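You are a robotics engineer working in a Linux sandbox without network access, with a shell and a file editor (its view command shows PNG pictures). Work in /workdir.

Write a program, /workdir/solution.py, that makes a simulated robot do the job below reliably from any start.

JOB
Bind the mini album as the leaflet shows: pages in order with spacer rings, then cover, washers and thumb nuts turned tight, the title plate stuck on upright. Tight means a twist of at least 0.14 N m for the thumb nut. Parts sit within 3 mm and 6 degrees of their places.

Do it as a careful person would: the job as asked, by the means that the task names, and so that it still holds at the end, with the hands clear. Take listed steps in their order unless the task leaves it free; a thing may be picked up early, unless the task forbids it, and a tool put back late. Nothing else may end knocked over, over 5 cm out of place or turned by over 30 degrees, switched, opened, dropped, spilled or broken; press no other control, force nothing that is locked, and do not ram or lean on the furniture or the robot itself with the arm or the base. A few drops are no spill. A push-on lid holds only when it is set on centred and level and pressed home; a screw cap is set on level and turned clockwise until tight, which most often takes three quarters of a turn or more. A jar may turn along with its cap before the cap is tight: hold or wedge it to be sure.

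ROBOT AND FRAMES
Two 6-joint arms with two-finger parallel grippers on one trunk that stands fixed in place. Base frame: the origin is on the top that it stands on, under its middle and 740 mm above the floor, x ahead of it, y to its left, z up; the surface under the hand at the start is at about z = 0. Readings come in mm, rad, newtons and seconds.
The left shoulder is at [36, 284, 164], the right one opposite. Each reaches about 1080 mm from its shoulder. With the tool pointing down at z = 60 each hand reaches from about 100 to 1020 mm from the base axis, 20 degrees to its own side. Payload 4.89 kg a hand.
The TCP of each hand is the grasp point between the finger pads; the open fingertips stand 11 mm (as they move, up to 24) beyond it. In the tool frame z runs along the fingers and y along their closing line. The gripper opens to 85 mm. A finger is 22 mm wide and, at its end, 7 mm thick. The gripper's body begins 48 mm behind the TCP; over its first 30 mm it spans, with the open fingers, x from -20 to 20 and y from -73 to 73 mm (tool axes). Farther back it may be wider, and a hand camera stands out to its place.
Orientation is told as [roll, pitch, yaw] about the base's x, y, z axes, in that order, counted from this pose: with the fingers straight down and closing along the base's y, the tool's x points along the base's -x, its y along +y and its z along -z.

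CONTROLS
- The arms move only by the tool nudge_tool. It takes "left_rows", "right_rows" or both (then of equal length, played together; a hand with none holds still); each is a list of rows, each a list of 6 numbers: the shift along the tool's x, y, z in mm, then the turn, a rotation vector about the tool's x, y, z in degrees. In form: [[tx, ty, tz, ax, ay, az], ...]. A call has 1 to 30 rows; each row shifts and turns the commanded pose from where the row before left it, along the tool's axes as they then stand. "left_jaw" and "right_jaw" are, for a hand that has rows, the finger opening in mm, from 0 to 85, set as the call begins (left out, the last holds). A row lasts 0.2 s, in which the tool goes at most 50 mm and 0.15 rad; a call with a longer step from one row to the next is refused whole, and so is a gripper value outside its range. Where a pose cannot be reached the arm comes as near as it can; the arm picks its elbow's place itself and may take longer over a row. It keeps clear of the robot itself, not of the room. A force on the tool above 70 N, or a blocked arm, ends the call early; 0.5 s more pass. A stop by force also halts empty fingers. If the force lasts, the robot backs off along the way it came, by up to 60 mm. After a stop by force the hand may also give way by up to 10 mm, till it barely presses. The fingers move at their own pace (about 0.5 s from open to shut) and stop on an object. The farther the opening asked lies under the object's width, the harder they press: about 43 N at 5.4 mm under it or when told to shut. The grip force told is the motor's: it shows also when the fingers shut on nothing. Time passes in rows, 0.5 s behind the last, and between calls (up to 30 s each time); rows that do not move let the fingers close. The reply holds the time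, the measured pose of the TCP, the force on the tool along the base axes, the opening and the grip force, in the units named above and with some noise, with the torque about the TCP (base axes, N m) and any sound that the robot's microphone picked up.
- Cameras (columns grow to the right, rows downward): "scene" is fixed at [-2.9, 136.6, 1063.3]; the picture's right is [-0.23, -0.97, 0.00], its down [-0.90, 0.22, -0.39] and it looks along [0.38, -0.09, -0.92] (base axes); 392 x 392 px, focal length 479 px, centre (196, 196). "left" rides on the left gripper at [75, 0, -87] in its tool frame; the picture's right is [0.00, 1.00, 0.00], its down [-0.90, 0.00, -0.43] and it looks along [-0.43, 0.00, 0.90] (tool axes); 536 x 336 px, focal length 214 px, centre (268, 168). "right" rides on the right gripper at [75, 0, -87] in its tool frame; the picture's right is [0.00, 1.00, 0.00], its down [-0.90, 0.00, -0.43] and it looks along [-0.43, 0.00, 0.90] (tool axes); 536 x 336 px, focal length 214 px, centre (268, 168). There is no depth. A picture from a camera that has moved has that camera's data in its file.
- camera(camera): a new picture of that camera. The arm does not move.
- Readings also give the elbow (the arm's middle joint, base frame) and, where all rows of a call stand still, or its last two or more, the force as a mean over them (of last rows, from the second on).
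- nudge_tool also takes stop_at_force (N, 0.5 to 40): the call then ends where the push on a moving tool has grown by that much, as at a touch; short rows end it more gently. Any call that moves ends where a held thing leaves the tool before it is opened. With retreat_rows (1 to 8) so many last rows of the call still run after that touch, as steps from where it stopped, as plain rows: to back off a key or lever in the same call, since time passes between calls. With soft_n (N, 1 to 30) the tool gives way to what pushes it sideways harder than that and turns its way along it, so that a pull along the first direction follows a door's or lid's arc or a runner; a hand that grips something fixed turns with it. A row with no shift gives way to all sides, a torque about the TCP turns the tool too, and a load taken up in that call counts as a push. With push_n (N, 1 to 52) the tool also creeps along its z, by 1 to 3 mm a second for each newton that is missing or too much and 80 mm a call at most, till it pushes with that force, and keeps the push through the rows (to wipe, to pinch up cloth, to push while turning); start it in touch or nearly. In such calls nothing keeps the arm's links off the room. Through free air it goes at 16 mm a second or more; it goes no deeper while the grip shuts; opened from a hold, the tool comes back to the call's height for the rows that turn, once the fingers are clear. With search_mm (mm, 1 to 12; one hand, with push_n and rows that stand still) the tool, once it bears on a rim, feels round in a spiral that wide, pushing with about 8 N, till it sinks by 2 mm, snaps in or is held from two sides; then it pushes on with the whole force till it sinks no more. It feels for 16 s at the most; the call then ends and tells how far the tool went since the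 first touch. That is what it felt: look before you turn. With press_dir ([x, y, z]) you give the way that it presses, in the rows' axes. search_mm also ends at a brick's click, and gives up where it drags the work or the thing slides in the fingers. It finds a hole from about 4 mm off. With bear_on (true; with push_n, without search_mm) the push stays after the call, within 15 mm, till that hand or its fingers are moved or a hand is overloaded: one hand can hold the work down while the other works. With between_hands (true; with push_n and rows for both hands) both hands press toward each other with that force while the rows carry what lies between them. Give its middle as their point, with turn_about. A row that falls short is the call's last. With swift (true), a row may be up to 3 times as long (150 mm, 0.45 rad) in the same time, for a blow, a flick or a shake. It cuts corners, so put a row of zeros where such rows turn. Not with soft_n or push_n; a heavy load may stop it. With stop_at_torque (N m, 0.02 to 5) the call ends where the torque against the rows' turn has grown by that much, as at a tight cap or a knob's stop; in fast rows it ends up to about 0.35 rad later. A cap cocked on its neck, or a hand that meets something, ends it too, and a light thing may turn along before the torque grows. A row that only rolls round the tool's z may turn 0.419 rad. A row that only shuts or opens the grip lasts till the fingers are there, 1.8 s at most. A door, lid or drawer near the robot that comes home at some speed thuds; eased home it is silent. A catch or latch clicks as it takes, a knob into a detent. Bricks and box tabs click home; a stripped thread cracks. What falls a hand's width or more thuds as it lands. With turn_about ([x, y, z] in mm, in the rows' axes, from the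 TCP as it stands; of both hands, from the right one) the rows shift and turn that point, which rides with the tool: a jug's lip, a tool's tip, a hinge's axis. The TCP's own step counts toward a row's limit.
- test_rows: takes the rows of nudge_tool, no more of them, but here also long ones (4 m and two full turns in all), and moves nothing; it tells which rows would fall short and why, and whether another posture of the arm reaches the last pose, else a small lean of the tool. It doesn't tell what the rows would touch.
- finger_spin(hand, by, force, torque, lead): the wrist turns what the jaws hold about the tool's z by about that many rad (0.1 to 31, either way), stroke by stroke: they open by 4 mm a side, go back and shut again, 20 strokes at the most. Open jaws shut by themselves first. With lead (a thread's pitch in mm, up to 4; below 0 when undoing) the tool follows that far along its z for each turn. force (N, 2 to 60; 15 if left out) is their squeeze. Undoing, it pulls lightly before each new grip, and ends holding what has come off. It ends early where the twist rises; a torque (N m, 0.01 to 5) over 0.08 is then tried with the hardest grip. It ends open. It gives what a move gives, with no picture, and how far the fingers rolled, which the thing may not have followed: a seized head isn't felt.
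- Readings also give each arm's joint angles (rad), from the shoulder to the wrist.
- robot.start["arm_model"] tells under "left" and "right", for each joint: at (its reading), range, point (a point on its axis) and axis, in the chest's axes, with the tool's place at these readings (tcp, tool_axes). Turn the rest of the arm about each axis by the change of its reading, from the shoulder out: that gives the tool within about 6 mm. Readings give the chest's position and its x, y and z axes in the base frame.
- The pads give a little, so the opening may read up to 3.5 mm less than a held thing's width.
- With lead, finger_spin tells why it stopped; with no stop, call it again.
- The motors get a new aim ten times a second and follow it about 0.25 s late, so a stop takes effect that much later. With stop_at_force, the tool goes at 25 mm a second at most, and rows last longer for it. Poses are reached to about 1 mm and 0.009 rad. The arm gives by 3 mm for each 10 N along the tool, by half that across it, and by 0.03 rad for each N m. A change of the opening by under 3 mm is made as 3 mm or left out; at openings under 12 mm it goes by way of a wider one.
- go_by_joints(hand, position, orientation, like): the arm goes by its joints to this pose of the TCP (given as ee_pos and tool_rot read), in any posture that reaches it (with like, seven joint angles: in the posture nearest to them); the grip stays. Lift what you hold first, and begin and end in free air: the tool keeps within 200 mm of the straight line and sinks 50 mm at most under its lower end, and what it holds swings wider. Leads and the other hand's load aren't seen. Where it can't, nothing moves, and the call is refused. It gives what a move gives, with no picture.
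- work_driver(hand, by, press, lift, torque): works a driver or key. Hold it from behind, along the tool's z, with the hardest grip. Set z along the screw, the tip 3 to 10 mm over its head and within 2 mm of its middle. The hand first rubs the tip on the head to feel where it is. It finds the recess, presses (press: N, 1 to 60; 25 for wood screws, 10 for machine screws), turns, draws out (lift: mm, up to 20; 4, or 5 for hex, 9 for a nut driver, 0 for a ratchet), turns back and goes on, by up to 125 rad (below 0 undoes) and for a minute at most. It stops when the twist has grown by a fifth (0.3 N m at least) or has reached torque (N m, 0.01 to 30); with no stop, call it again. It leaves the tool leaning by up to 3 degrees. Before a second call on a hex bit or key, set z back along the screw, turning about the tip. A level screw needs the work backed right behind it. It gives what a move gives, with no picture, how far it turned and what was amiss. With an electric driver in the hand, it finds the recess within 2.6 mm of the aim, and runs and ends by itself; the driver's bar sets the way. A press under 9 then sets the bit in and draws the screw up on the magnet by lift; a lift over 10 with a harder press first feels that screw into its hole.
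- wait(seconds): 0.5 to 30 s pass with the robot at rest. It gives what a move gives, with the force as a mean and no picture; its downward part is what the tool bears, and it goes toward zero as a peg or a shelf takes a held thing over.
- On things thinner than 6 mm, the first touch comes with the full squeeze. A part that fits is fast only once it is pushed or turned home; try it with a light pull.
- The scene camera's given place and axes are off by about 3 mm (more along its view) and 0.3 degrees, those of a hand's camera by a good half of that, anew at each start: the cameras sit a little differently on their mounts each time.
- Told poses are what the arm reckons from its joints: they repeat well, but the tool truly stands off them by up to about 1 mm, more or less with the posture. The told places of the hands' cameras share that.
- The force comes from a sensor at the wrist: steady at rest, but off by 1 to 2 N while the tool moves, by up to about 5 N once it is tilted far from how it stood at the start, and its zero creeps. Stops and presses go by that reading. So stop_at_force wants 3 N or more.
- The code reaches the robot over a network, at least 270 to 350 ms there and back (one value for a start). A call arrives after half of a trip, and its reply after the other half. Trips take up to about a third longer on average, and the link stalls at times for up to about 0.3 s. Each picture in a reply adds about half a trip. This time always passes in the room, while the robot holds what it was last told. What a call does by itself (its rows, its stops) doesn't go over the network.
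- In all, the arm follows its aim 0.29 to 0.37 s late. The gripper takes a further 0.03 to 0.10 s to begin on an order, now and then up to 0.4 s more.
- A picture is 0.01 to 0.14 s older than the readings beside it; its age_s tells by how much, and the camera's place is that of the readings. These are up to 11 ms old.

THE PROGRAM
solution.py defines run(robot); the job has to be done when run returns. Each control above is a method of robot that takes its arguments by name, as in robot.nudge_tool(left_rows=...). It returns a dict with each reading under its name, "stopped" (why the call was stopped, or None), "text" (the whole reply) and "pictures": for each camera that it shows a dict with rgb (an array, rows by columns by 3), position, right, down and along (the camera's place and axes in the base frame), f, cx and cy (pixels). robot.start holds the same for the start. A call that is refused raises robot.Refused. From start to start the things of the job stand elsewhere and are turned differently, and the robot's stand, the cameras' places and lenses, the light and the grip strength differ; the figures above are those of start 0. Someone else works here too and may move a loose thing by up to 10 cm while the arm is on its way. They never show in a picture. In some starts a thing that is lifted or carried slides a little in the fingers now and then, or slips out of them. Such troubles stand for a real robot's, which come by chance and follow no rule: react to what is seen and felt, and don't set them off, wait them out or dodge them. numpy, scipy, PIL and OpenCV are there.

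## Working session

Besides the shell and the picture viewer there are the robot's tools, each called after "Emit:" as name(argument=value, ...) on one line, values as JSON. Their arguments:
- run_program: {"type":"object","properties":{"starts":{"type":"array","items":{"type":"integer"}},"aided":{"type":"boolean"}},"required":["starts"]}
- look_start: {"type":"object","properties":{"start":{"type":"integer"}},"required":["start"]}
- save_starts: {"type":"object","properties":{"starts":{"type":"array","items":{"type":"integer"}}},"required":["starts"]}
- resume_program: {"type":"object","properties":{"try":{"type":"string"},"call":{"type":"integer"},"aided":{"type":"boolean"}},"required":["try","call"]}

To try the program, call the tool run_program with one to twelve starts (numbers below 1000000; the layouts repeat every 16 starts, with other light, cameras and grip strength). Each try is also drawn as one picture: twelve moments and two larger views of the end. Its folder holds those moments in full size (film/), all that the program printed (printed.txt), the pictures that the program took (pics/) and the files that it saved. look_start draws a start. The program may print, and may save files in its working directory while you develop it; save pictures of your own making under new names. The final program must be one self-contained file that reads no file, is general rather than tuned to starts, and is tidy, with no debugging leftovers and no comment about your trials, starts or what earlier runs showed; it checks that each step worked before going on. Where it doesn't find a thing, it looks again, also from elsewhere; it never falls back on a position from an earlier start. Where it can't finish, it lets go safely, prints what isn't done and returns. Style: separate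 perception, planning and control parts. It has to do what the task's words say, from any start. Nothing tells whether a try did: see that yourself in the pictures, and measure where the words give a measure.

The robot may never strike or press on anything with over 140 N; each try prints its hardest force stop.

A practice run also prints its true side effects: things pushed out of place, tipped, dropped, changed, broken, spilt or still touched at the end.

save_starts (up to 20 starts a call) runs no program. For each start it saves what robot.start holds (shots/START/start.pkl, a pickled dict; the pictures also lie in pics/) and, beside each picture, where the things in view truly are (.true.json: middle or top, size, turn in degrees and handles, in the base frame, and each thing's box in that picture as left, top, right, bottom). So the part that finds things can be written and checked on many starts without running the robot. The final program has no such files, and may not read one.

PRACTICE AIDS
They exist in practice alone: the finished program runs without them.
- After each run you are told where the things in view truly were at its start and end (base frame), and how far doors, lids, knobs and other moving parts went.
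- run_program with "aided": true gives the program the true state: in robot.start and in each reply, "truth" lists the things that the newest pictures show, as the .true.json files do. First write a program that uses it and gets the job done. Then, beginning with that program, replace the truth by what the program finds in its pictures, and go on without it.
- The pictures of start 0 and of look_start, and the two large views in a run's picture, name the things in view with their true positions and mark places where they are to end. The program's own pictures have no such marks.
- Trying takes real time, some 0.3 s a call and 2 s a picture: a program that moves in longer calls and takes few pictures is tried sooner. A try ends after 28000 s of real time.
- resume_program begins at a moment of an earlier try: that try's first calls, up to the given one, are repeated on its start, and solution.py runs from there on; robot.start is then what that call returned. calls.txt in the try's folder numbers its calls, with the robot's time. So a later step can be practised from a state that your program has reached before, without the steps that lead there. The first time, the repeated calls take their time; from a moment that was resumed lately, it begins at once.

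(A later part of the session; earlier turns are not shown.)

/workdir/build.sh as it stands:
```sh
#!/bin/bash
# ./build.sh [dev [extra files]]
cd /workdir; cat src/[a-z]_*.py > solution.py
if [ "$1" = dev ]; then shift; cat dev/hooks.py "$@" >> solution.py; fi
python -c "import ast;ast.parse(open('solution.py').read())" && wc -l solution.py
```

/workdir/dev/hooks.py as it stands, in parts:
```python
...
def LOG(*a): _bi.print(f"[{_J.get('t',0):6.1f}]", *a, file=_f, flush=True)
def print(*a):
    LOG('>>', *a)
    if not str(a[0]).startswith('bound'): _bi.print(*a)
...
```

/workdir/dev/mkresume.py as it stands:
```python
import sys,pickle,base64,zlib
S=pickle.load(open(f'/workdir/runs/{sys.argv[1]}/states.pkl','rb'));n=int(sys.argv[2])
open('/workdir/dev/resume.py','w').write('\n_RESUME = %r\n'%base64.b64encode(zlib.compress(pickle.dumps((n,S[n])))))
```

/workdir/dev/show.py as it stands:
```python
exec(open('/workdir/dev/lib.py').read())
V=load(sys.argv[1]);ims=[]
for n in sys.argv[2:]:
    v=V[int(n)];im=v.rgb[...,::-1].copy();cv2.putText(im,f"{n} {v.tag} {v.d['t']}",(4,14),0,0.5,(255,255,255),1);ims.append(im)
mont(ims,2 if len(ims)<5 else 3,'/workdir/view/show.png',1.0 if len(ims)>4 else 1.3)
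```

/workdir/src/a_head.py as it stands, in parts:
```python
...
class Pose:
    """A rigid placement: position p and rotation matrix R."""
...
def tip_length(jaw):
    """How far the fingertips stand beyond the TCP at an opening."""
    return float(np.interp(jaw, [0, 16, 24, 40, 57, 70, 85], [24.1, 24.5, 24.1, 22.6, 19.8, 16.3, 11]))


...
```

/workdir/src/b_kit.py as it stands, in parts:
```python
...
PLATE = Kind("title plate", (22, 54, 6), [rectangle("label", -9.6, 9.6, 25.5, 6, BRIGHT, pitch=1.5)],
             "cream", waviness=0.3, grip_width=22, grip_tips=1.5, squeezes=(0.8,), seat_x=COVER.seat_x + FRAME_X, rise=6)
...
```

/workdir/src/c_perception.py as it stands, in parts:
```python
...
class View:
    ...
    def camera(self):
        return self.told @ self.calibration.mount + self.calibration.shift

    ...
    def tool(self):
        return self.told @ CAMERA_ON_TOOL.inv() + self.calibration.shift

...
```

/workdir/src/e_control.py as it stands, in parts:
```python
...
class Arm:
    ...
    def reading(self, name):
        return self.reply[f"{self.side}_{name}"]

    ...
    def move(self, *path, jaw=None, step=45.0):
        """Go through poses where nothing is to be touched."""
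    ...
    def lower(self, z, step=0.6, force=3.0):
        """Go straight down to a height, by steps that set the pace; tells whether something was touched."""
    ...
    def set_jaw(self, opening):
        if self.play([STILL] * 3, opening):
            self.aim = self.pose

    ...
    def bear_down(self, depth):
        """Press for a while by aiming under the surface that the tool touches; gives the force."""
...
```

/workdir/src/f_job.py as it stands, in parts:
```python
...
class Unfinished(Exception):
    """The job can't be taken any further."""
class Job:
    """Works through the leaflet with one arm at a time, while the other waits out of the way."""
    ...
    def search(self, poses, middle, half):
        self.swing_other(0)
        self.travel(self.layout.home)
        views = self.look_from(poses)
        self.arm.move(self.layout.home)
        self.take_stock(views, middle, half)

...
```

Emit:
run_program(starts=[16,17,26,29,24,28,30,37,38,41,47,34], aided=true)

```text
start 16: the program ran to its end; ended at 1423 s after 635 calls; force stops 0; side effects: none; picture: runs/046_start16/film.png
truly, at the start (base frame, mm): album page middle [370.0, -170.0, 21.0], turned -90.0 degrees; spacer ring middle [471.0, 23.0, 12.0], turned -134.0 degrees; spacer ring middle [281.0, 208.0, 12.0], turned 68.0 degrees; album page middle [265.0, 340.0, 21.0], turned -90.0 degrees; spacer ring middle [175.0, -5.0, 4.0], turned -117.0 degrees; spacer ring middle [135.0, 12.0, 4.0], turned -107.0 degrees; album page middle [470.0, 340.0, 21.0], turned -90.0 degrees; spacer ring middle [388.0, 233.0, 12.0], turned 178.0 degrees; spacer ring middle [340.0, -26.0, 12.0], turned -156.0 degrees; album page middle [265.0, -170.0, 21.0], turned -90.0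 degrees; spacer ring middle [575.0, 354.0, 4.0], turned -108.0 degrees; spacer ring middle [200.0, -140.0, 12.0], turned -157.0 degrees; album front cover middle [471.0, -170.0, 18.0], turned -90.0 degrees; title plate middle [370.0, 340.0, 19.0], turned -90.0 degrees; flower washer middle [460.0, 210.0, 18.0], turned -90.0 degrees; flower washer middle [460.0, -40.0, 18.0], turned -90.0 degrees
truly, at the end (base frame, mm): album page middle [370.0, 85.0, 17.0], turned -91.0 degrees; album page middle [370.0, 85.0, 28.0], turned -91.0 degrees; album page middle [370.0, 85.0, 39.0], turned -91.0 degrees; album front cover middle [371.0, 85.0, 57.0], turned -91.0 degrees; title plate middle [363.0, 86.0, 62.0], turned -91.0 degrees; flower washer middle [391.0, 127.0, 60.0], turned -88.0 degrees; flower washer middle [389.0, 43.0, 60.0], turned -90.0 degrees; thumb nut middle [391.0, 127.0, 68.0], turned 169.0 degrees; thumb nut middle [390.0, 43.0, 68.0], turned -149.0 degrees; album back cover middle [371.0, 85.0, 40.0], turned -91.0 degrees; album project board middle [355.0, 85.0, 8.0], turned -90.0 degrees; album leaflet middle [616.0, 85.0, 133.0], turned -90.0 degrees
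thumb nut on the right post at 62 mm: the fingers didn't close on it
The album is bound.

start 17: the program ran to its end; ended at 1470 s after 738 calls; force stops 0; side effects: none; picture: runs/046_start17/film.png
truly, at the start (base frame, mm): album page middle [370.0, -170.0, 21.0], turned -90.0 degrees; spacer ring middle [555.0, 414.0, 4.0], turned -50.0 degrees; spacer ring middle [362.0, 205.0, 12.0], turned 8.0 degrees; album page middle [265.0, 340.0, 21.0], turned -90.0 degrees; spacer ring middle [265.0, 83.0, 12.0], turned 166.0 degrees; spacer ring middle [194.0, -242.0, 12.0], turned -54.0 degrees; album page middle [470.0, 340.0, 21.0], turned -90.0 degrees; spacer ring middle [334.0, -73.0, 12.0], turned -128.0 degrees; spacer ring middle [158.0, -25.0, 4.0], turned -15.0 degrees; album page middle [265.0, -170.0, 21.0], turned -90.0 degrees; spacer ring middle [116.0, 177.0, 4.0], turned 142.0 degrees; spacer ring middle [401.0, -25.0, 12.0], turned 82.0 degrees; album front cover middle [471.0, -170.0, 18.0], turned -90.0 degrees; title plate middle [370.0, 340.0, 19.0], turned -90.0 degrees; flower washer middle [460.0, 210.0, 18.0], turned -90.0 degrees; flower washer middle [460.0, -40.0, 18.0], turned -90.0 degrees
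truly, at the end (base frame, mm): album page middle [370.0, 85.0, 17.0], turned -90.0 degrees; album page middle [370.0, 85.0, 28.0], turned -90.0 degrees; album page middle [370.0, 85.0, 39.0], turned -90.0 degrees; album front cover middle [370.0, 85.0, 57.0], turned -90.0 degrees; title plate middle [362.0, 84.0, 62.0], turned -91.0 degrees; flower washer middle [389.0, 127.0, 60.0], turned -91.0 degrees; flower washer middle [389.0, 43.0, 60.0], turned -91.0 degrees; thumb nut middle [389.0, 43.0, 68.0], turned 32.0 degrees; thumb nut middle [390.0, 127.0, 68.0], turned -30.0 degrees; album back cover middle [370.0, 85.0, 40.0], turned -90.0 degrees; album project board middle [355.0, 85.0, 8.0], turned -90.0 degrees; album leaflet middle [616.0, 85.0, 133.0], turned -90.0 degrees
spacer ring on the right post at 36 mm: it has to be laid down and taken anew
spacer ring on the right post at 47 mm: it has shifted in the fingers
The album is bound.

start 26: the program ran to its end; ended at 1351 s after 725 calls; force stops 0; side effects: none; picture: runs/046_start26/film.png
truly, at the start (base frame, mm): album page middle [370.0, -170.0, 21.0], turned -90.0 degrees; spacer ring middle [175.0, -15.0, 4.0], turned -7.0 degrees; spacer ring middle [200.0, 131.0, 12.0], turned 75.0 degrees; album page middle [265.0, 340.0, 21.0], turned -90.0 degrees; spacer ring middle [390.0, -80.0, 12.0], turned 72.0 degrees; spacer ring middle [274.0, 31.0, 12.0], turned -16.0 degrees; album page middle [470.0, 340.0, 21.0], turned -90.0 degrees; spacer ring middle [368.0, 262.0, 12.0], turned -67.0 degrees; spacer ring middle [106.0, -219.0, 4.0], turned -130.0 degrees; album page middle [265.0, -170.0, 21.0], turned -90.0 degrees; spacer ring middle [210.0, 79.0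, 12.0], turned 86.0 degrees; spacer ring middle [233.0, 119.0, 12.0], turned 168.0 degrees; album front cover middle [471.0, -170.0, 18.0], turned -90.0 degrees; title plate middle [370.0, 340.0, 19.0], turned -90.0 degrees; flower washer middle [460.0, 210.0, 18.0], turned -90.0 degrees; flower washer middle [460.0, -40.0, 18.0], turned -90.0 degrees
truly, at the end (base frame, mm): album page middle [370.0, 85.0, 17.0], turned -90.0 degrees; album page middle [370.0, 85.0, 28.0], turned -90.0 degrees; album page middle [370.0, 85.0, 39.0], turned -90.0 degrees; album page middle [370.0, 85.0, 50.0], turned -91.0 degrees; album front cover middle [370.0, 85.0, 57.0], turned -91.0 degrees; title plate middle [363.0, 84.0, 62.0], turned -91.0 degrees; flower washer middle [389.0, 42.0, 60.0], turned -92.0 degrees; flower washer middle [390.0, 127.0, 60.0], turned -91.0 degrees; thumb nut middle [390.0, 127.0, 68.0], turned 157.0 degrees; thumb nut middle [390.0, 43.0, 68.0], turned 19.0 degrees; album back cover middle [370.0, 85.0, 40.0], turned -90.0 degrees; album project board middle [355.0, 85.0, 8.0], turned -90.0 degrees; album leaflet middle [616.0, 85.0, 133.0], turned -90.0 degrees
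spacer ring on the left post at 26 mm: the fingers didn't close on it
The album is bound.

start 29: the program ran to its end; ended at 1299 s after 548 calls; force stops 0; side effects: none; picture: runs/046_start29/film.png
truly, at the start (base frame, mm): album page middle [370.0, -270.0, 21.0], turned -90.0 degrees; spacer ring middle [257.0, 153.0, 12.0], turned 63.0 degrees; album page middle [265.0, 240.0, 21.0], turned -90.0 degrees; spacer ring middle [205.0, 198.0, 12.0], turned -176.0 degrees; spacer ring middle [139.0, 52.0, 4.0], turned 50.0 degrees; album page middle [470.0, 240.0, 21.0], turned -90.0 degrees; spacer ring middle [322.0, 308.0, 12.0], turned -13.0 degrees; album page middle [265.0, -270.0, 21.0], turned -90.0 degrees; album front cover middle [471.0, -270.0, 18.0], turned -90.0 degrees; title plate middle [370.0, 240.0, 19.0], turned -90.0 degrees; flower washer middle [460.0, 110.0, 18.0], turned -90.0 degrees; flower washer middle [460.0, -140.0, 18.0], turned -90.0 degrees; thumb nut middle [429.0, 153.0, 14.0], turned 67.0 degrees; thumb nut middle [544.0, 228.0, 6.0], turned -174.0 degrees; album leaflet middle [616.0, -15.0, 133.0], turned -90.0 degrees; cotton napkin middle [354.0, -488.0, 23.0], its own corners [[360.0, -498.0, 1.0], [314.0, -584.0, 1.0], [379.0, -514.0, 1.0], [401.0, -366.0, 1.0]], 21% lying open
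truly, at the end (base frame, mm): album page middle [370.0, -15.0, 17.0], turned -90.0 degrees; album page middle [370.0, -15.0, 28.0], turned -91.0 degrees; album page middle [370.0, -15.0, 39.0], turned -91.0 degrees; album page middle [369.0, -15.0, 50.0], turned -91.0 degrees; album front cover middle [370.0, -15.0, 57.0], turned -91.0 degrees; title plate middle [362.0, -14.0, 62.0], turned -91.0 degrees; flower washer middle [389.0, -58.0, 60.0], turned -93.0 degrees; flower washer middle [390.0, 27.0, 60.0], turned -91.0 degrees; thumb nut middle [390.0, 27.0, 68.0], turned -47.0 degrees; thumb nut middle [389.0, -57.0, 68.0], turned 163.0 degrees; album back cover middle [370.0, -15.0, 40.0], turned -91.0 degrees; album project board middle [355.0, -15.0, 8.0], turned -90.0 degrees; album leaflet middle [616.0, -15.0, 133.0], turned -90.0 degrees
The album is bound.

start 24: the program ran to its end; ended at 1755 s after 950 calls; force stops 0; side effects: al title is still touched; picture: runs/046_start24/film.png
truly, at the start (base frame, mm): album page middle [320.0, -170.0, 21.0], turned -90.0 degrees; spacer ring middle [90.0, -5.0, 4.0], turned 59.0 degrees; spacer ring middle [242.0, 73.0, 12.0], turned -72.0 degrees; album page middle [215.0, 340.0, 21.0], turned -90.0 degrees; spacer ring middle [436.0, -1.0, 12.0], turned 177.0 degrees; spacer ring middle [197.0, 258.0, 12.0], turned -87.0 degrees; album page middle [420.0, 340.0, 21.0], turned -90.0 degrees; spacer ring middle [152.0, 106.0, 12.0], turned -177.0 degrees; spacer ring middle [344.0, 185.0, 12.0], turned -93.0 degrees; album page middle [215.0, -170.0, 21.0], turned -90.0 degrees; spacer ring middle [264.0, 218.0, 12.0], turned 46.0 degrees; spacer ring middle [392.0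, 88.0, 12.0], turned -16.0 degrees; album front cover middle [421.0, -170.0, 18.0], turned -90.0 degrees; title plate middle [320.0, 340.0, 19.0], turned -90.0 degrees; flower washer middle [410.0, 210.0, 18.0], turned -90.0 degrees; flower washer middle [410.0, -40.0, 18.0], turned -90.0 degrees
truly, at the end (base frame, mm): album page middle [320.0, 85.0, 17.0], turned -90.0 degrees; album page middle [320.0, 86.0, 28.0], turned -91.0 degrees; album page middle [320.0, 86.0, 39.0], turned -91.0 degrees; album page middle [319.0, 86.0, 50.0], turned -91.0 degrees; album front cover middle [320.0, 86.0, 57.0], turned -91.0 degrees; title plate middle [304.0, 48.0, 247.0], turned -91.0 degrees; flower washer middle [340.0, 128.0, 60.0], turned -91.0 degrees; flower washer middle [339.0, 43.0, 60.0], turned -90.0 degrees; thumb nut middle [340.0, 127.0, 68.0], turned 160.0 degrees; thumb nut middle [339.0, 43.0, 68.0], turned 168.0 degrees; album back cover middle [320.0, 85.0, 40.0], turned -90.0 degrees; album project board middle [305.0, 85.0, 8.0], turned -90.0 degrees; album leaflet middle [566.0, 85.0, 133.0], turned -90.0 degrees
spacer ring on the left post at 47 mm: it has to be laid down and taken anew
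spacer ring on the right post at 47 mm: it isn't where it was seen
thumb nut on the right post at 62 mm: it has shifted in the fingers
title plate at 59 mm: it isn't seen on its seat
Stopped: no loose title plate is to be seen
Not done: title plate at 59 mm

start 28: the program ran to its end; ended at 1359 s after 607 calls; force stops 0; side effects: none; picture: runs/046_start28/film.png
truly, at the start (base frame, mm): album page middle [320.0, -170.0, 21.0], turned -90.0 degrees; spacer ring middle [395.0, 20.0, 12.0], turned -35.0 degrees; spacer ring middle [281.0, -43.0, 12.0], turned 116.0 degrees; album page middle [215.0, 340.0, 21.0], turned -90.0 degrees; spacer ring middle [298.0, 289.0, 12.0], turned 45.0 degrees; spacer ring middle [253.0, -79.0, 12.0], turned 57.0 degrees; album page middle [420.0, 340.0, 21.0], turned -90.0 degrees; spacer ring middle [311.0, 180.0, 12.0], turned 166.0 degrees; spacer ring middle [231.0, 49.0, 12.0], turned -127.0 degrees; album front cover middle [421.0, -170.0, 18.0], turned -90.0 degrees; title plate middle [320.0, 340.0, 19.0], turned -90.0 degrees; flower washer middle [410.0, 210.0, 18.0], turned -90.0 degrees; flower washer middle [410.0, -40.0, 18.0], turned -90.0 degrees; thumb nut middle [420.0, 145.0, 14.0], turned -90.0 degrees; thumb nut middle [294.0, 217.0, 14.0], turned 125.0 degrees; album leaflet middle [566.0, 85.0, 133.0], turned -90.0 degrees
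truly, at the end (base frame, mm): album page middle [320.0, 84.0, 17.0], turned -90.0 degrees; album page middle [320.0, 84.0, 28.0], turned -90.0 degrees; album page middle [320.0, 84.0, 39.0], turned -90.0 degrees; album page middle [320.0, 84.0, 50.0], turned -90.0 degrees; album front cover middle [320.0, 84.0, 57.0], turned -90.0 degrees; title plate middle [312.0, 85.0, 62.0], turned -91.0 degrees; flower washer middle [339.0, 42.0, 60.0], turned -90.0 degrees; flower washer middle [340.0, 126.0, 60.0], turned -91.0 degrees; thumb nut middle [340.0, 126.0, 68.0], turned 166.0 degrees; thumb nut middle [340.0, 42.0, 68.0], turned 27.0 degrees; album back cover middle [320.0, 84.0, 40.0], turned -90.0 degrees; album project board middle [305.0, 84.0, 8.0], turned -90.0 degrees; album leaflet middle [566.0, 85.0, 133.0], turned -90.0 degrees
The album is bound.

start 30: the program ran to its end; ended at 1493 s after 765 calls; force stops 0; side effects: none; picture: runs/046_start30/film.png
truly, at the start (base frame, mm): album page middle [320.0, -170.0, 21.0], turned -90.0 degrees; spacer ring middle [262.0, 176.0, 12.0], turned -121.0 degrees; album page middle [215.0, 340.0, 21.0], turned -90.0 degrees; spacer ring middle [301.0, -13.0, 12.0], turned -23.0 degrees; album page middle [420.0, 340.0, 21.0], turned -90.0 degrees; spacer ring middle [258.0, 11.0, 12.0], turned -109.0 degrees; album page middle [215.0, -170.0, 21.0], turned -90.0 degrees; spacer ring middle [207.0, 86.0, 12.0], turned 122.0 degrees; spacer ring middle [526.0, -171.0, 4.0], turned -147.0 degrees; album front cover middle [421.0, -170.0, 18.0], turned -90.0 degrees; title plate middle [320.0, 340.0, 19.0], turned -90.0 degrees; flower washer middle [410.0, 210.0, 18.0],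 turned -90.0 degrees; flower washer middle [410.0, -40.0, 18.0], turned -90.0 degrees; thumb nut middle [371.0, 187.0, 14.0], turned -19.0 degrees; thumb nut middle [280.0, 264.0, 14.0], turned 84.0 degrees; album leaflet middle [566.0, 85.0, 133.0], turned -90.0 degrees
truly, at the end (base frame, mm): album page middle [319.0, 85.0, 17.0], turned -90.0 degrees; album page middle [320.0, 86.0, 28.0], turned -90.0 degrees; album page middle [319.0, 86.0, 39.0], turned -90.0 degrees; album page middle [319.0, 86.0, 50.0], turned -90.0 degrees; album front cover middle [320.0, 86.0, 57.0], turned -90.0 degrees; title plate middle [311.0, 85.0, 62.0], turned -90.0 degrees; flower washer middle [339.0, 127.0, 60.0], turned -90.0 degrees; flower washer middle [339.0, 44.0, 60.0], turned -90.0 degrees; thumb nut middle [339.0, 127.0, 68.0], turned -151.0 degrees; thumb nut middle [339.0, 43.0, 68.0], turned -1.0 degrees; album back cover middle [320.0, 85.0, 40.0], turned -90.0 degrees; album project board middle [305.0, 85.0, 8.0], turned -90.0 degrees; album leaflet middle [566.0, 85.0, 133.0], turned -90.0 degrees
spacer ring on the left post at 15 mm: it isn't where it was seen
spacer ring on the left post at 47 mm: it has to be laid down and taken anew
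spacer ring on the right post at 47 mm: it has to be laid down and taken anew
The album is bound.

start 37: the program ran to its end; ended at 1705 s after 1142 calls; force stops 0; side effects: none; picture: runs/046_start37/film.png
truly, at the start (base frame, mm): album page middle [320.0, -170.0, 21.0], turned -90.0 degrees; album page middle [215.0, 340.0, 21.0], turned -90.0 degrees; album page middle [420.0, 340.0, 21.0], turned -90.0 degrees; album page middle [215.0, -170.0, 21.0], turned -90.0 degrees; album front cover middle [421.0, -170.0, 18.0], turned -90.0 degrees; title plate middle [320.0, 340.0, 19.0], turned -90.0 degrees; flower washer middle [410.0, 210.0, 18.0], turned -90.0 degrees; flower washer middle [410.0, -40.0, 18.0], turned -90.0 degrees; thumb nut middle [420.0, 145.0, 14.0], turned -90.0 degrees; thumb nut middle [399.0, 55.0, 14.0], turned -73.0 degrees; album leaflet middle [566.0, 85.0, 133.0], turned -90.0 degrees; album back cover middle [320.0, 85.0, 40.0], turned -90.0 degrees
truly, at the end (base frame, mm): album page middle [320.0, 85.0, 17.0], turned -91.0 degrees; album page middle [320.0, 85.0, 28.0], turned -90.0 degrees; album page middle [320.0, 85.0, 39.0], turned -91.0 degrees; album page middle [320.0, 85.0, 50.0], turned -91.0 degrees; album front cover middle [320.0, 85.0, 57.0], turned -91.0 degrees; title plate middle [312.0, 85.0, 62.0], turned -91.0 degrees; flower washer middle [339.0, 42.0, 60.0], turned -91.0 degrees; flower washer middle [340.0, 127.0, 60.0], turned -91.0 degrees; thumb nut middle [339.0, 42.0, 68.0], turned 156.0 degrees; thumb nut middle [340.0, 126.0, 68.0], turned -178.0 degrees; album back cover middle [320.0, 85.0, 40.0], turned -91.0 degrees; album project board middle [305.0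, 85.0, 8.0], turned -90.0 degrees; album leaflet middle [566.0, 85.0, 133.0], turned -90.0 degrees
spacer ring on the right post at 15 mm: it isn't where it was seen
spacer ring on the left post at 36 mm: it has to be laid down and taken anew
spacer ring on the right post at 47 mm: it has to be laid down and taken anew
The album is bound.

start 38: the program ran to its end; ended at 1308 s after 587 calls; force stops 0; side effects: none; picture: runs/046_start38/film.png
truly, at the start (base frame, mm): album page middle [370.0, -220.0, 21.0], turned -90.0 degrees; album page middle [265.0, 290.0, 21.0], turned -90.0 degrees; album page middle [470.0, 290.0, 21.0], turned -90.0 degrees; album page middle [265.0, -220.0, 21.0], turned -90.0 degrees; album front cover middle [471.0, -220.0, 18.0], turned -90.0 degrees; title plate middle [370.0, 290.0, 19.0], turned -90.0 degrees; flower washer middle [460.0, 160.0, 18.0], turned -90.0 degrees; flower washer middle [460.0, -90.0, 18.0], turned -90.0 degrees; thumb nut middle [470.0, 95.0, 14.0], turned -90.0 degrees; album leaflet middle [616.0, 35.0, 133.0], turned -90.0 degrees; album back cover middle [370.0, 35.0, 40.0], turned -90.0 degrees; cotton napkin middle [354.0, -438.0, 23.0], its own corners [[360.0, -448.0, 1.0], [314.0, -535.0, 1.0], [379.0, -464.0, 1.0], [401.0, -316.0, 1.0]], 21% lying open; album project board middle [355.0, 35.0, 8.0], turned -90.0 degrees; purple t-shirt middle [333.0, 529.0, 32.0], its own corners (two of the hem, then the upper outer ends) [[254.0, 525.0, 1.0], [326.0, 533.0, 1.0], [382.0, 431.0, 1.0], [278.0, 606.0, 1.0]], the middle of its top edge [417.0, 507.0, 5.0], 20% lying open
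truly, at the end (base frame, mm): album page middle [370.0, 34.0, 17.0], turned -90.0 degrees; album page middle [370.0, 34.0, 28.0], turned -90.0 degrees; album page middle [370.0, 34.0, 39.0], turned -90.0 degrees; album front cover middle [370.0, 34.0, 57.0], turned -90.0 degrees; title plate middle [362.0, 34.0, 62.0], turned -90.0 degrees; flower washer middle [389.0, -8.0, 60.0], turned -90.0 degrees; flower washer middle [389.0, 76.0, 60.0], turned -91.0 degrees; thumb nut middle [390.0, 76.0, 68.0], turned 145.0 degrees; thumb nut middle [390.0, -8.0, 68.0], turned -123.0 degrees; album back cover middle [370.0, 34.0, 40.0], turned -90.0 degrees; album project board middle [355.0, 34.0, 8.0], turned -90.0 degrees; album leaflet middle [616.0, 35.0, 133.0], turned -90.0 degrees
spacer ring on the right post at 47 mm: it has to be laid down and taken anew
The album is bound.

start 41: the program ran to its end; ended at 1590 s after 731 calls; force stops 0; side effects: none; picture: runs/046_start41/film.png
truly, at the start (base frame, mm): album page middle [320.0, -220.0, 21.0], turned -90.0 degrees; album page middle [215.0, 290.0, 21.0], turned -90.0 degrees; spacer ring middle [202.0, 202.0, 12.0], turned -124.0 degrees; spacer ring middle [172.0, 35.0, 12.0], turned -47.0 degrees; album page middle [420.0, 290.0, 21.0], turned -90.0 degrees; album page middle [215.0, -220.0, 21.0], turned -90.0 degrees; spacer ring middle [523.0, 329.0, 4.0], turned -119.0 degrees; spacer ring middle [294.0, 237.0, 12.0], turned 35.0 degrees; album front cover middle [421.0, -220.0, 18.0], turned -90.0 degrees; title plate middle [320.0, 290.0, 19.0], turned -90.0 degrees; flower washer middle [410.0, 160.0, 18.0], turned -90.0 degrees; flower washer middle [410.0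, -90.0, 18.0], turned -90.0 degrees; thumb nut middle [420.0, 95.0, 14.0], turned -90.0 degrees; thumb nut middle [500.0, -223.0, 6.0], turned -163.0 degrees; album leaflet middle [566.0, 35.0, 133.0], turned -90.0 degrees; album back cover middle [320.0, 35.0, 40.0], turned -90.0 degrees
truly, at the end (base frame, mm): album page middle [320.0, 36.0, 17.0], turned -90.0 degrees; album page middle [320.0, 36.0, 28.0], turned -91.0 degrees; album page middle [320.0, 36.0, 39.0], turned -91.0 degrees; album page middle [320.0, 36.0, 50.0], turned -91.0 degrees; album front cover middle [320.0, 36.0, 57.0], turned -91.0 degrees; title plate middle [312.0, 36.0, 62.0], turned -91.0 degrees; flower washer middle [340.0, 77.0, 60.0], turned -91.0 degrees; flower washer middle [339.0, -6.0, 60.0], turned -91.0 degrees; thumb nut middle [340.0, 77.0, 68.0], turned 158.0 degrees; thumb nut middle [339.0, -7.0, 68.0], turned 42.0 degrees; album back cover middle [320.0, 36.0, 40.0], turned -91.0 degrees; album project board middle [305.0, 35.0, 8.0], turned -90.0 degrees; album leaflet middle [566.0, 35.0, 133.0], turned -90.0 degrees
spacer ring on the left post at 36 mm: the fingers didn't close on it
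spacer ring on the right post at 47 mm: it has to be laid down and taken anew
thumb nut on the right post at 62 mm: it has to be laid down and taken anew
The album is bound.

start 47: the program ran to its end; ended at 1630 s after 823 calls; force stops 0; side effects: none; picture: runs/046_start47/film.png
truly, at the start (base frame, mm): album page middle [370.0, -170.0, 21.0], turned -90.0 degrees; album page middle [265.0, 340.0, 21.0], turned -90.0 degrees; album page middle [470.0, 340.0, 21.0], turned -90.0 degrees; album page middle [265.0, -170.0, 21.0], turned -90.0 degrees; album front cover middle [471.0, -170.0, 18.0], turned -90.0 degrees; title plate middle [370.0, 340.0, 19.0], turned -90.0 degrees; thumb nut middle [633.0, -167.0, 6.0], turned -89.0 degrees; album leaflet middle [616.0, 85.0, 133.0], turned -90.0 degrees; album back cover middle [370.0, 85.0, 40.0], turned -90.0 degrees; album project board middle [355.0, 85.0, 8.0], turned -90.0 degrees; purple t-shirt middle [333.0, 579.0, 32.0], its own corners (two of the hem, then the upper outer ends) [[254.0, 575.0, 1.0], [326.0, 583.0, 1.0], [382.0, 481.0, 1.0], [278.0, 656.0, 1.0]], the middle of its top edge [417.0, 557.0, 5.0], 20% lying open
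truly, at the end (base frame, mm): album page middle [370.0, 85.0, 17.0], turned -90.0 degrees; album page middle [370.0, 85.0, 28.0], turned -90.0 degrees; album page middle [370.0, 85.0, 39.0], turned -90.0 degrees; album page middle [370.0, 85.0, 50.0], turned -90.0 degrees; album front cover middle [370.0, 85.0, 57.0], turned -90.0 degrees; title plate middle [362.0, 86.0, 62.0], turned -91.0 degrees; flower washer middle [390.0, 127.0, 60.0], turned -90.0 degrees; flower washer middle [390.0, 43.0, 60.0], turned -88.0 degrees; thumb nut middle [390.0, 127.0, 68.0], turned 80.0 degrees; thumb nut middle [390.0, 43.0, 68.0], turned 69.0 degrees; album back cover middle [370.0, 85.0, 40.0], turned -90.0 degrees; album project board middle [355.0, 85.0, 8.0], turned -90.0 degrees; album leaflet middle [616.0, 85.0, 133.0], turned -90.0 degrees
spacer ring on the left post at 47 mm: it has to be laid down and taken anew
spacer ring on the right post at 47 mm: it has to be laid down and taken anew
thumb nut on the right post at 62 mm: it has to be laid down and taken anew
The album is bound.

start 34: the program ran to its end; ended at 1419 s after 731 calls; force stops 0; side effects: none; picture: runs/046_start34/film.png
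truly, at the start (base frame, mm): album page middle [320.0, -170.0, 21.0], turned -90.0 degrees; spacer ring middle [208.0, -84.0, 12.0], turned 87.0 degrees; spacer ring middle [217.0, 39.0, 12.0], turned -77.0 degrees; album page middle [215.0, 340.0, 21.0], turned -90.0 degrees; spacer ring middle [142.0, 93.0, 12.0], turned 106.0 degrees; spacer ring middle [150.0, -204.0, 12.0], turned -109.0 degrees; album page middle [420.0, 340.0, 21.0], turned -90.0 degrees; spacer ring middle [360.0, -8.0, 12.0], turned 126.0 degrees; spacer ring middle [56.0, 158.0, 4.0], turned 90.0 degrees; album page middle [215.0, -170.0, 21.0], turned -90.0 degrees; spacer ring middle [309.0, 286.0, 12.0], turned -108.0 degrees; spacer ring middle [215.0, 170.0, 12.0], turned -32.0 degrees; album front cover middle [421.0, -170.0, 18.0], turned -90.0 degrees; title plate middle [320.0, 340.0, 19.0], turned -90.0 degrees; flower washer middle [410.0, 210.0, 18.0], turned -90.0 degrees; flower washer middle [410.0, -40.0, 18.0], turned -90.0 degrees
truly, at the end (base frame, mm): album page middle [319.0, 85.0, 17.0], turned -90.0 degrees; album page middle [320.0, 85.0, 28.0], turned -90.0 degrees; album page middle [319.0, 85.0, 39.0], turned -90.0 degrees; album page middle [319.0, 86.0, 50.0], turned -90.0 degrees; album front cover middle [320.0, 86.0, 57.0], turned -90.0 degrees; title plate middle [311.0, 85.0, 62.0], turned -91.0 degrees; flower washer middle [339.0, 127.0, 60.0], turned -106.0 degrees; flower washer middle [339.0, 43.0, 60.0], turned -90.0 degrees; thumb nut middle [339.0, 43.0, 68.0], turned 178.0 degrees; thumb nut middle [339.0, 127.0, 68.0], turned 157.0 degrees; album back cover middle [320.0, 85.0, 40.0], turned -90.0 degrees; album project board middle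 [305.0, 85.0, 8.0], turned -90.0 degrees; album leaflet middle [566.0, 85.0, 133.0], turned -90.0 degrees
spacer ring on the left post at 26 mm: it isn't where it was seen
spacer ring on the right post at 47 mm: it has to be laid down and taken anew
The album is bound.
```

```bash
cd /workdir && sed -n '/== bind.*title plate/,$p' runs/046_start24/log.txt | cut -c1-230 | head -14; n=$(grep "== bind.*title plate" runs/046_start24/log.txt | awk '{print $(NF-5)}'); echo $n; awk -v n=$n '$1>n+5 && $1<n+28' runs/046_start24/full.txt | cut -c1-200; for s in 16 26 41; do echo; grep -B6 -A3 "didn't close" runs/046_start$s/log.txt | grep -v seated | cut -c1-230; done
```

```text
[1487.8] == bind call 748 title plate at 59 mm
[1491.8]    again #149 title plate [319.22 340.15  20.26] yaw -0.0 tilt 0 {'label': 1.0} seen 1.0 moved [0.04 1.07 0.48] [('late', [320.0, 340.0, 19.0], -90.0, 0)]
[1494.1]    again #150 title plate [319.37 340.    19.53] yaw 0.1 tilt 0 {'label': 1.0} seen 2.0 moved [ 0.14 -0.15 -0.73] [('late', [320.0, 340.0, 19.0], -90.0, 0)]
[1502.1]    took title plate shift 0 l p[318.8 340.4  42.3] aim[319.19 340.08  42.23] yaw 90.2 F[0.7, -0.5, 0.7] Tz -0.04 w 21.6 g 1.1 want [319.37 340.    42.23]
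[1504.8]    inhand #151 title plate [ 0.45 -0.03 -0.  ] -0.12 {'label': 1.0} 0.55 [311.28  85.43  99.44] [('late', [312.0, 86.0, 98.0], -91.0, 1)]
[1522.6]    touch to 86.6 l p[312.2  91.   88.9] aim[311.73  90.4   88.9 ] yaw -1.0 F[-0.5, 0.0, 1.4] Tz -0.06 w 0.0 g 21.3
[1529.3]    bear 23.5 l p[312.3  91.   88.1] aim[311.73  90.4   79.9 ] yaw -1.0 F[-5.2, 4.8, 23.5] Tz -0.07 w 0.0 g 15.9
[1543.1]    seated #153 cover [319.83  86.01  56.65] yaw -0.8 tilt 0 {'frame': 1.0, 'outline': 0.88} seen 2.0 off [-0.18 -0.19 -0.4 ] [('page', [319.0, 86.0, 50.0], -91.0, 0), ('over', [320.0, 86.0, 57.0], -91.0, 0)]
[1543.1]    seated #153 cover [319.83  86.01  56.66] yaw -0.8 tilt 0 {'frame': 1.0, 'outline': 0.89} seen 2.0 off [-0.18 -0.19 -0.39] [('page', [319.0, 86.0, 50.0], -91.0, 0), ('over', [320.0, 86.0, 57.0], -91.0, 0)]
[1543.1]    seated #153 title plate [312.    86.09  60.12] yaw -0.8 tilt 0 {'label': 0.78} seen 2.0 off [ 0.68 -0.04 -1.68] [('over', [320.0, 86.0, 57.0], -91.0, 0)]
[1543.1]    seated #153 cover [319.83  86.01  56.66] yaw -0.8 tilt 0 {'frame': 1.0, 'outline': 0.89} seen 2.0 off [-0.    0.   -0.39] [('page', [319.0, 86.0, 50.0], -91.0, 0), ('over', [320.0, 86.0, 57.0], -91.0, 0)]
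[1543.1]    seated #153 cover [319.83  86.01  56.66] yaw -0.8 tilt 0 {'frame': 1.0, 'outline': 0.89} seen 2.0 off [-0.   -0.   -0.39] [('page', [319.0, 86.0, 50.0], -91.0, 0), ('over', [320.0, 86.0, 57.0], -91.0, 0)]
[1543.1] >> title plate at 59 mm: it isn't seen on its seat
[1543.1] == recover call 774 title plate at 59 mm
748
754 1496.0 nudge_ l 2 {} [318.5, 340.4, 56.5] [0.002, -0.001, 1.574] [0.1, -0.8, 1.1] 31.2 0.0 []
755 1498.5 nudge_ l 8 {'stop_at_force': 5} [318.9, 340.4, 42.2] [0.002, -0.001, 1.574] [0.4, -0.5, 0.4] 31.2 0.0 []
756 1500.3 nudge_ l 3 {'left_jaw': 26.0} [318.8, 340.4, 42.2] [0.002, -0.001, 1.574] [0.2, -0.7, 0.6] 26.5 0.0 []
757 1502.1 nudge_ l 3 {'left_jaw': 21.2} [318.8, 340.4, 42.3] [0.002, -0.001, 1.574] [0.7, -0.5, 0.7] 21.6 1.1 []
758 1504.8 nudge_ l 9 {} [311.3, 86.3, 121.7] [-0.003, 0.0, 1.555] [-0.2, -0.3, 0.2] 21.6 0.7 []
760 1506.7 nudge_ l 2 {} [311.4, 87.2, 87.5] [0.0, -0.002, 1.555] [-0.2, -0.2, 0.9] 21.6 1.2 []
761 1509.3 nudge_ l 8 {'stop_at_force': 3.0} [311.4, 87.0, 83.2] [0.0, -0.002, 1.555] [0.0, -0.6, 0.9] 21.6 1.4 []
762 1511.1 nudge_ l 3 {'left_jaw': 30.0} [311.4, 87.0, 83.1] [0.0, -0.002, 1.555] [0.4, -0.2, 0.3] 30.4 0.0 []
763 1512.5 nudge_ l 2 {} [311.6, 87.4, 108.1] [0.0, -0.002, 1.555] [-0.2, -0.3, 0.3] 30.4 0.1 []
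764 1514.2 nudge_ l 3 {'left_jaw': 0.0} [311.6, 87.4, 108.1] [0.0, -0.002, 1.555] [-0.2, 0.0, 0.5] 0.0 20.9 []
765 1518.0 nudge_ l 14 {'left_jaw': 0.0} [312.3, 90.2, 101.0] [0.14, 0.004, -0.017] [-0.5, -0.3, 0.2] 0.0 21.2 []
766 1519.8 nudge_ l 4 {'stop_at_force': 3.0} [312.2, 90.9, 92.0] [0.14, 0.004, -0.017] [-0.5, 0.0, 1.1] 0.0 20.8 []
767 1522.6 nudge_ l 10 {'stop_at_force': 3.0} [312.2, 91.0, 88.9] [0.14, 0.004, -0.017] [-0.5, 0.0, 1.4] 0.0 21.3 ['stopped in row 10 (left hand): the force on the tool changed by as muc']
768 1529.3 nudge_ l 29 {} [312.3, 91.0, 88.1] [0.143, 0.002, -0.017] [-5.2, 4.8, 23.5] 0.0 15.9 []
769 1536.3 nudge_ l 30 {} [312.1, 89.5, 88.8] [0.139, 0.004, -0.018] [0.1, -0.8, 1.6] 0.0 20.9 []
770 1539.3 nudge_ l 10 {} [312.3, 88.7, 91.9] [0.139, 0.004, -0.018] [-0.7, -0.3, 0.3] 0.0 16.3 []
771 1541.0 nudge_ l 4 {'left_jaw': 70.0} [370.4, 112.1, 135.1] [0.002, 0.002, -0.017] [-0.4, -0.7, 0.5] 70.0 0.1 []
773 1543.1 nudge_ l 3 {'left_jaw': 70.0} [368.9, 56.6, 135.3] [0.004, 0.002, -0.017] [-0.1, 0.5, 1.3] 69.6 0.1 []
775 1545.3 nudge_ l 3 {} [369.0, 56.7, 135.3] [0.002, 0.002, -0.017] [-0.3, 0.8, 1.2] 69.6 0.1 []

[1037.3] >> bound: thumb nut on the left post at 62 mm
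[1037.3] == bind call 513 thumb nut on the right post at 62 mm
[1041.2]    again #111 thumb nut [347.4  235.13  13.55] yaw -0.0 tilt 0 {'hole': 1.0, 'rim': 1.0} seen 1.0 moved [ 0.25 -0.05 -0.04] []
[1043.5]    again #112 thumb nut [347.76 235.12  13.71] yaw 180.0 tilt 180 {'hole': 0.58, 'rim': 0.58} seen 2.0 moved [ 0.36 -0.01  0.16] []
[1053.2] >> thumb nut on the right post at 62 mm: the fingers didn't close on it
[1053.2] == recover call 522 thumb nut on the right post at 62 mm
[1088.7] stock [('late', 370, 338, 19, 0.93, 0), (' nut', 259, 247, 13, 0.97, 0)] missing []

[ 310.0] >> bound: green page at 23 mm
[ 310.0] == bind call 201 spacer ring on the left post at 26 mm
[ 326.4]    again #51 spacer ring [389.93 -80.57  11.93] yaw 0.0 tilt 0 {'hole': 1.0, 'rim': 1.0} seen 1.0 moved [-0.16 -0.   -0.04] [('ring', [390.0, -80.0, 12.0], 72.0, 0)]
[ 328.6]    again #52 spacer ring [389.94 -80.58  11.81] yaw 0.0 tilt 0 {'hole': 0.75, 'rim': 0.62} seen 2.0 moved [ 0.01 -0.01 -0.12] []
[ 336.2] >> spacer ring on the left post at 26 mm: the fingers didn't close on it
[ 336.2] == recover call 217 spacer ring on the left post at 26 mm
[ 370.3] stock [('late', 369, 339, 18, 0.99, 0), ('ring', 367, 261, 11, 0.98, 0), ('ring', 209, 78, 11, 0.97, 0), (' nut', 273, -76, 13, 0.97, 0), ('ring', 199, 130, 11, 0.96, 0), (' nut', 469, 144, 14, 0.93, 0), ('over', 470, -17

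[ 505.3] >> bound: yellow page at 34 mm
[ 505.3] == bind call 287 spacer ring on the left post at 36 mm
[ 510.0]    again #66 spacer ring [202.06 202.17  11.71] yaw -0.0 tilt 0 {'hole': 1.0, 'rim': 1.0} seen 1.0 moved [ 0.15 -0.09 -0.05] [('ring', [202.0, 202.0, 12.0], -124.0, 0)]
[ 512.4]    again #67 spacer ring [202.07 202.17  11.64] yaw -0.0 tilt 0 {'hole': 0.58, 'rim': 0.69} seen 2.0 moved [ 0.   -0.01 -0.07] []
[ 521.0] >> spacer ring on the left post at 36 mm: the fingers didn't close on it
[ 521.0] == recover call 296 spacer ring on the left post at 36 mm
[ 557.4] stock [(' nut', 420, 95, 13, 0.97, 0), ('late', 319, 290, 19, 0.93, 0), ('sher', 409, -89, 17, 0.92, 0), ('page', 215, -219, 21, 0.92, 0), ('over', 420, -219, 16, 0.92, 0), ('sher', 409, 160, 17, 0.88, 0), ('ring', 121, -
```

```bash
cd /workdir && cat > dev/x.py <<'EOF'

def _plate(arm):
    o = arm.robot.camera(camera=arm.side)
    T = [t for t in o['truth'] if 'plate' in t['name']]
    return T[0] if T else None
def _press(j, point, roll, lean, depth, step):
    arm = j.arm
    corner = (11 * np.sign(lean), 7.5 * np.sign(roll), tip_length(0))
    R = tool((0, 0, 0), j.album.yaw, lean, roll).R
    low = min(((x, y, tip_length(0)) for x in ((-11, 11) if lean else (0,)) for y in ((-7.5, 7.5) if roll else (0,))), key=lambda c: (R @ c)[2])
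    pose = Pose(point - R @ low, R)
    arm.move(pose + (0, 0, 12), jaw=0)
    ok = arm.lower(pose.p[2] + 3, step=2.5) or arm.lower(pose.p[2] - 3)
    dz = arm.pose.p[2] - pose.p[2]
    f = arm.bear_down(depth) if ok else None
    F = arm.reading('ft_force')
    arm.move(pose + (0, 0, 4), step=step)
    arm.move(pose + (15, 0, 14))
    t = _plate(arm)
    LOG('TRIAL', roll, lean, depth, step, ok, f'{dz:.1f}', F, t and (t['centre'], t['yaw'], t['tilt']))
    return t
def _stick(j, step):
    j.arm.set_jaw(0)
    point = j.album(step.seat.p + (0, 0, PLATE.size[2]))
    LOG('before', _plate(j.arm), point)
    for roll, lean, depth, st in [(20, 20, 9, 45)] * 4 + [(15, 15, 9, 1.5)] * 3 + [(-20, 20, 6, 45)] * 3 + [(8, 0, 9, 45)] * 3 + [(0, 0, 9, 45)] * 2:
        t = _press(j, point, roll, lean, depth, st)
        if t is None or t['centre'][2] > 65: break
    raise Unfinished('enough')
Job.stick_on = _stick
EOF
python dev/mkresume.py 046_start24 748 && ./build.sh dev dev/resume.py dev/x.py; grep -h "again" runs/046_start*/log.txt | grep "seen [12]\.[0-9]" | python -c "
import sys,re,ast
R=[]
for l in sys.stdin:
    d=ast.literal_eval(re.search(r'\{.*?\}',l)[0]);seen=float(re.search(r'seen (\S+)',l)[1])
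    if seen>1.25: R.append((round(sum(d.values())/len(d),2),l.split('#')[1][:22],'[]' in l[-4:],re.search(r'tilt (\d+)',l)[1]))
print(len(R));print(sorted(R)[:22])"
```

```text
1832 solution.py
239
[(0.52, '98 spacer ring [90.19 ', True, '0'), (0.54, '29 spacer ring [294.11', True, '0'), (0.55, '52 spacer ring [214.95', True, '0'), (0.56, '24 spacer ring [301.31', True, '0'), (0.58, '112 thumb nut [347.76 ', True, '180'), (0.64, '67 spacer ring [202.07', True, '0'), (0.69, '52 spacer ring [389.94', True, '0'), (0.74, '98 spacer ring [130.64', False, '91'), (0.83, '73 yellow page [420.21', False, '0'), (0.85, '143 washer [408.9  209', False, '0'), (0.88, '45 green page [216.62 ', False, '0'), (0.88, '73 yellow page [471.27', False, '0'), (0.89, '100 spacer ring [185.0', False, '44'), (0.89, '99 thumb nut [543.65 2', False, '0'), (0.9, '120 washer [460.27 210', False, '0'), (0.9, '135 washer [410.32 -40', False, '0'), (0.9, '45 green page [266.22 ', False, '0'), (0.91, '115 spacer ring [131.7', False, '35'), (0.91, '119 washer [409.95 160', False, '0'), (0.91, '124 washer [409.99 -89', False, '0'), (0.91, '19 orange page [ 321.3', False, '0'), (0.91, '49 yellow page [470.95', False, '0')]
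```

Emit:
resume_program(try="046_start24", call=748, aided=true)

```text
start 24: the program ran to its end; ended at 1759 s after 122 calls; force stops 0; side effects: none; picture: runs/047_start24/film.png
truly, at the start (base frame, mm): album page middle [320.0, -170.0, 21.0], turned -90.0 degrees; spacer ring middle [90.0, -5.0, 4.0], turned 59.0 degrees; spacer ring middle [242.0, 73.0, 12.0], turned -72.0 degrees; album page middle [215.0, 340.0, 21.0], turned -90.0 degrees; spacer ring middle [436.0, -1.0, 12.0], turned 177.0 degrees; spacer ring middle [197.0, 258.0, 12.0], turned -87.0 degrees; album page middle [420.0, 340.0, 21.0], turned -90.0 degrees; spacer ring middle [152.0, 106.0, 12.0], turned -177.0 degrees; spacer ring middle [344.0, 185.0, 12.0], turned -93.0 degrees; album page middle [215.0, -170.0, 21.0], turned -90.0 degrees; spacer ring middle [264.0, 218.0, 12.0], turned 46.0 degrees; spacer ring middle [392.0, 88.0, 12.0], turned -16.0 degrees; album front cover middle [421.0, -170.0, 18.0], turned -90.0 degrees; title plate middle [320.0, 340.0, 19.0], turned -90.0 degrees; flower washer middle [410.0, 210.0, 18.0], turned -90.0 degrees; flower washer middle [410.0, -40.0, 18.0], turned -90.0 degrees
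truly, at the end (base frame, mm): album page middle [320.0, 85.0, 17.0], turned -90.0 degrees; album page middle [320.0, 85.0, 28.0], turned -91.0 degrees; album page middle [320.0, 85.0, 39.0], turned -91.0 degrees; album page middle [320.0, 85.0, 50.0], turned -91.0 degrees; album front cover middle [321.0, 85.0, 57.0], turned -91.0 degrees; title plate middle [312.0, 86.0, 62.0], turned -92.0 degrees; flower washer middle [340.0, 127.0, 60.0], turned -91.0 degrees; flower washer middle [340.0, 42.0, 60.0], turned -90.0 degrees; thumb nut middle [340.0, 126.0, 68.0], turned 160.0 degrees; thumb nut middle [340.0, 42.0, 68.0], turned 168.0 degrees; album back cover middle [321.0, 84.0, 40.0], turned -90.0 degrees; album project board middle [305.0, 84.0, 8.0], turned -90.0 degrees; album leaflet middle [567.0, 85.0, 133.0], turned -90.0 degrees
Stopped: enough
Not done: title plate at 59 mm
```

```bash
cd /workdir && grep "TRIAL\|before\|DIFFERS\|>>" runs/047*/log.txt | cut -c1-220
```

```text
[1514.2] before {'name': 'title plate', 'centre': [311.0, 87.0, 62.0], 'size': [54.0, 22.0, 6.0], 'yaw': -92.0, 'tilt': 0, 'foot_top_z': [59.0, 65.0]} [311.51  86.37  64.65]
[1533.0] TRIAL 20 20 9 45 True -1.3 [-3.2, 2.0, 22.8] ([311.0, 87.0, 62.0], -92.0, 0)
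[1549.4] TRIAL 20 20 9 45 True -1.5 [-3.7, 1.7, 23.1] ([311.0, 87.0, 62.0], -92.0, 0)
[1565.7] TRIAL 20 20 9 45 True -1.2 [-3.2, 2.6, 23.0] ([311.0, 87.0, 62.0], -92.0, 0)
[1581.3] TRIAL 20 20 9 45 True -1.2 [-3.9, 1.9, 22.8] ([311.0, 87.0, 62.0], -92.0, 0)
[1599.1] TRIAL 15 15 9 1.5 True -1.2 [-3.9, 5.2, 23.7] ([311.0, 87.0, 62.0], -92.0, 0)
[1616.9] TRIAL 15 15 9 1.5 True -1.2 [-3.0, 3.4, 22.3] ([311.0, 86.0, 62.0], -92.0, 0)
[1634.6] TRIAL 15 15 9 1.5 True -1.3 [-4.1, 4.6, 23.1] ([312.0, 86.0, 62.0], -92.0, 0)
[1644.8] TRIAL -20 20 6 45 False -1.7 [0.3, -0.8, 3.8] ([312.0, 86.0, 62.0], -92.0, 0)
[1660.3] TRIAL -20 20 6 45 True -1.2 [-1.4, 0.4, 15.7] ([312.0, 86.0, 62.0], -92.0, 0)
[1675.8] TRIAL -20 20 6 45 True -1.6 [-2.1, 3.4, 15.3] ([312.0, 86.0, 62.0], -92.0, 0)
[1692.7] TRIAL 8 0 9 45 True -0.8 [-5.2, 3.8, 22.6] ([312.0, 86.0, 62.0], -92.0, 0)
[1708.9] TRIAL 8 0 9 45 True -0.8 [-5.0, 4.7, 22.8] ([312.0, 86.0, 62.0], -92.0, 0)
[1724.8] TRIAL 8 0 9 45 True -0.6 [-5.0, 3.8, 23.4] ([312.0, 86.0, 62.0], -92.0, 0)
[1740.6] TRIAL 0 0 9 45 True -0.1 [-5.2, 3.3, 22.7] ([312.0, 86.0, 62.0], -92.0, 0)
[1756.2] TRIAL 0 0 9 45 True 0.0 [-4.1, 2.5, 22.2] ([312.0, 86.0, 62.0], -92.0, 0)
[1756.2] >> Stopped: enough
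[1758.9] >> Not done: title plate at 59 mm
```

```bash
cd /workdir && python dev/show.py 046_start24 151 152 153 158; grep -E "^(76[7-9]|77[0-9]|78[0-6]) " runs/047_start24/full.txt | cut -c1-170 | head -8; grep "TRIAL\|plate" runs/04[01]_start17/log.txt | cut -c1-200 | head -30
```

```text
767 1520.2 nudge_ l 4 {'stop_at_force': 3.0} [313.1, 85.1, 95.2] [0.349, -0.348, -0.016] [-0.8, 0.5, -0.1] 0.0 20.9 []
768 1523.5 nudge_ l 10 {'stop_at_force': 3.0} [313.1, 85.3, 90.8] [0.349, -0.348, -0.016] [-0.4, -0.1, 1.4] 0.0 20.6 ['stopped in row 10 (left hand): the force on the too
769 1530.3 nudge_ l 29 {} [313.1, 85.1, 89.4] [0.352, -0.351, -0.018] [-3.2, 2.0, 22.8] 0.0 21.0 []
770 1531.7 nudge_ l 2 {} [313.1, 86.3, 95.5] [0.347, -0.348, -0.016] [-1.5, -0.1, -0.5] 0.0 20.9 []
771 1533.0 nudge_ l 2 {} [327.7, 85.9, 105.3] [0.349, -0.347, -0.016] [-1.7, -0.6, -0.5] 0.0 21.3 []
773 1534.9 nudge_ l 2 {'left_jaw': 0.0} [312.8, 85.4, 103.8] [0.349, -0.349, -0.025] [-1.5, -0.5, 0.2] 0.0 21.1 []
774 1536.7 nudge_ l 4 {'stop_at_force': 3.0} [313.0, 85.0, 94.8] [0.349, -0.347, -0.024] [-2.0, 0.4, 0.4] 0.0 21.1 []
775 1539.9 nudge_ l 10 {'stop_at_force': 3.0} [313.0, 85.2, 90.6] [0.349, -0.347, -0.024] [-1.0, -0.6, 2.0] 0.0 20.8 ['stopped in row 10 (left hand): the force on the too
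runs/040_start17/log.txt:[1640.7] >> Not done: title plate at 59 mm
runs/041_start17/log.txt:[1550.7] >> Not done: title plate at 59 mm
```

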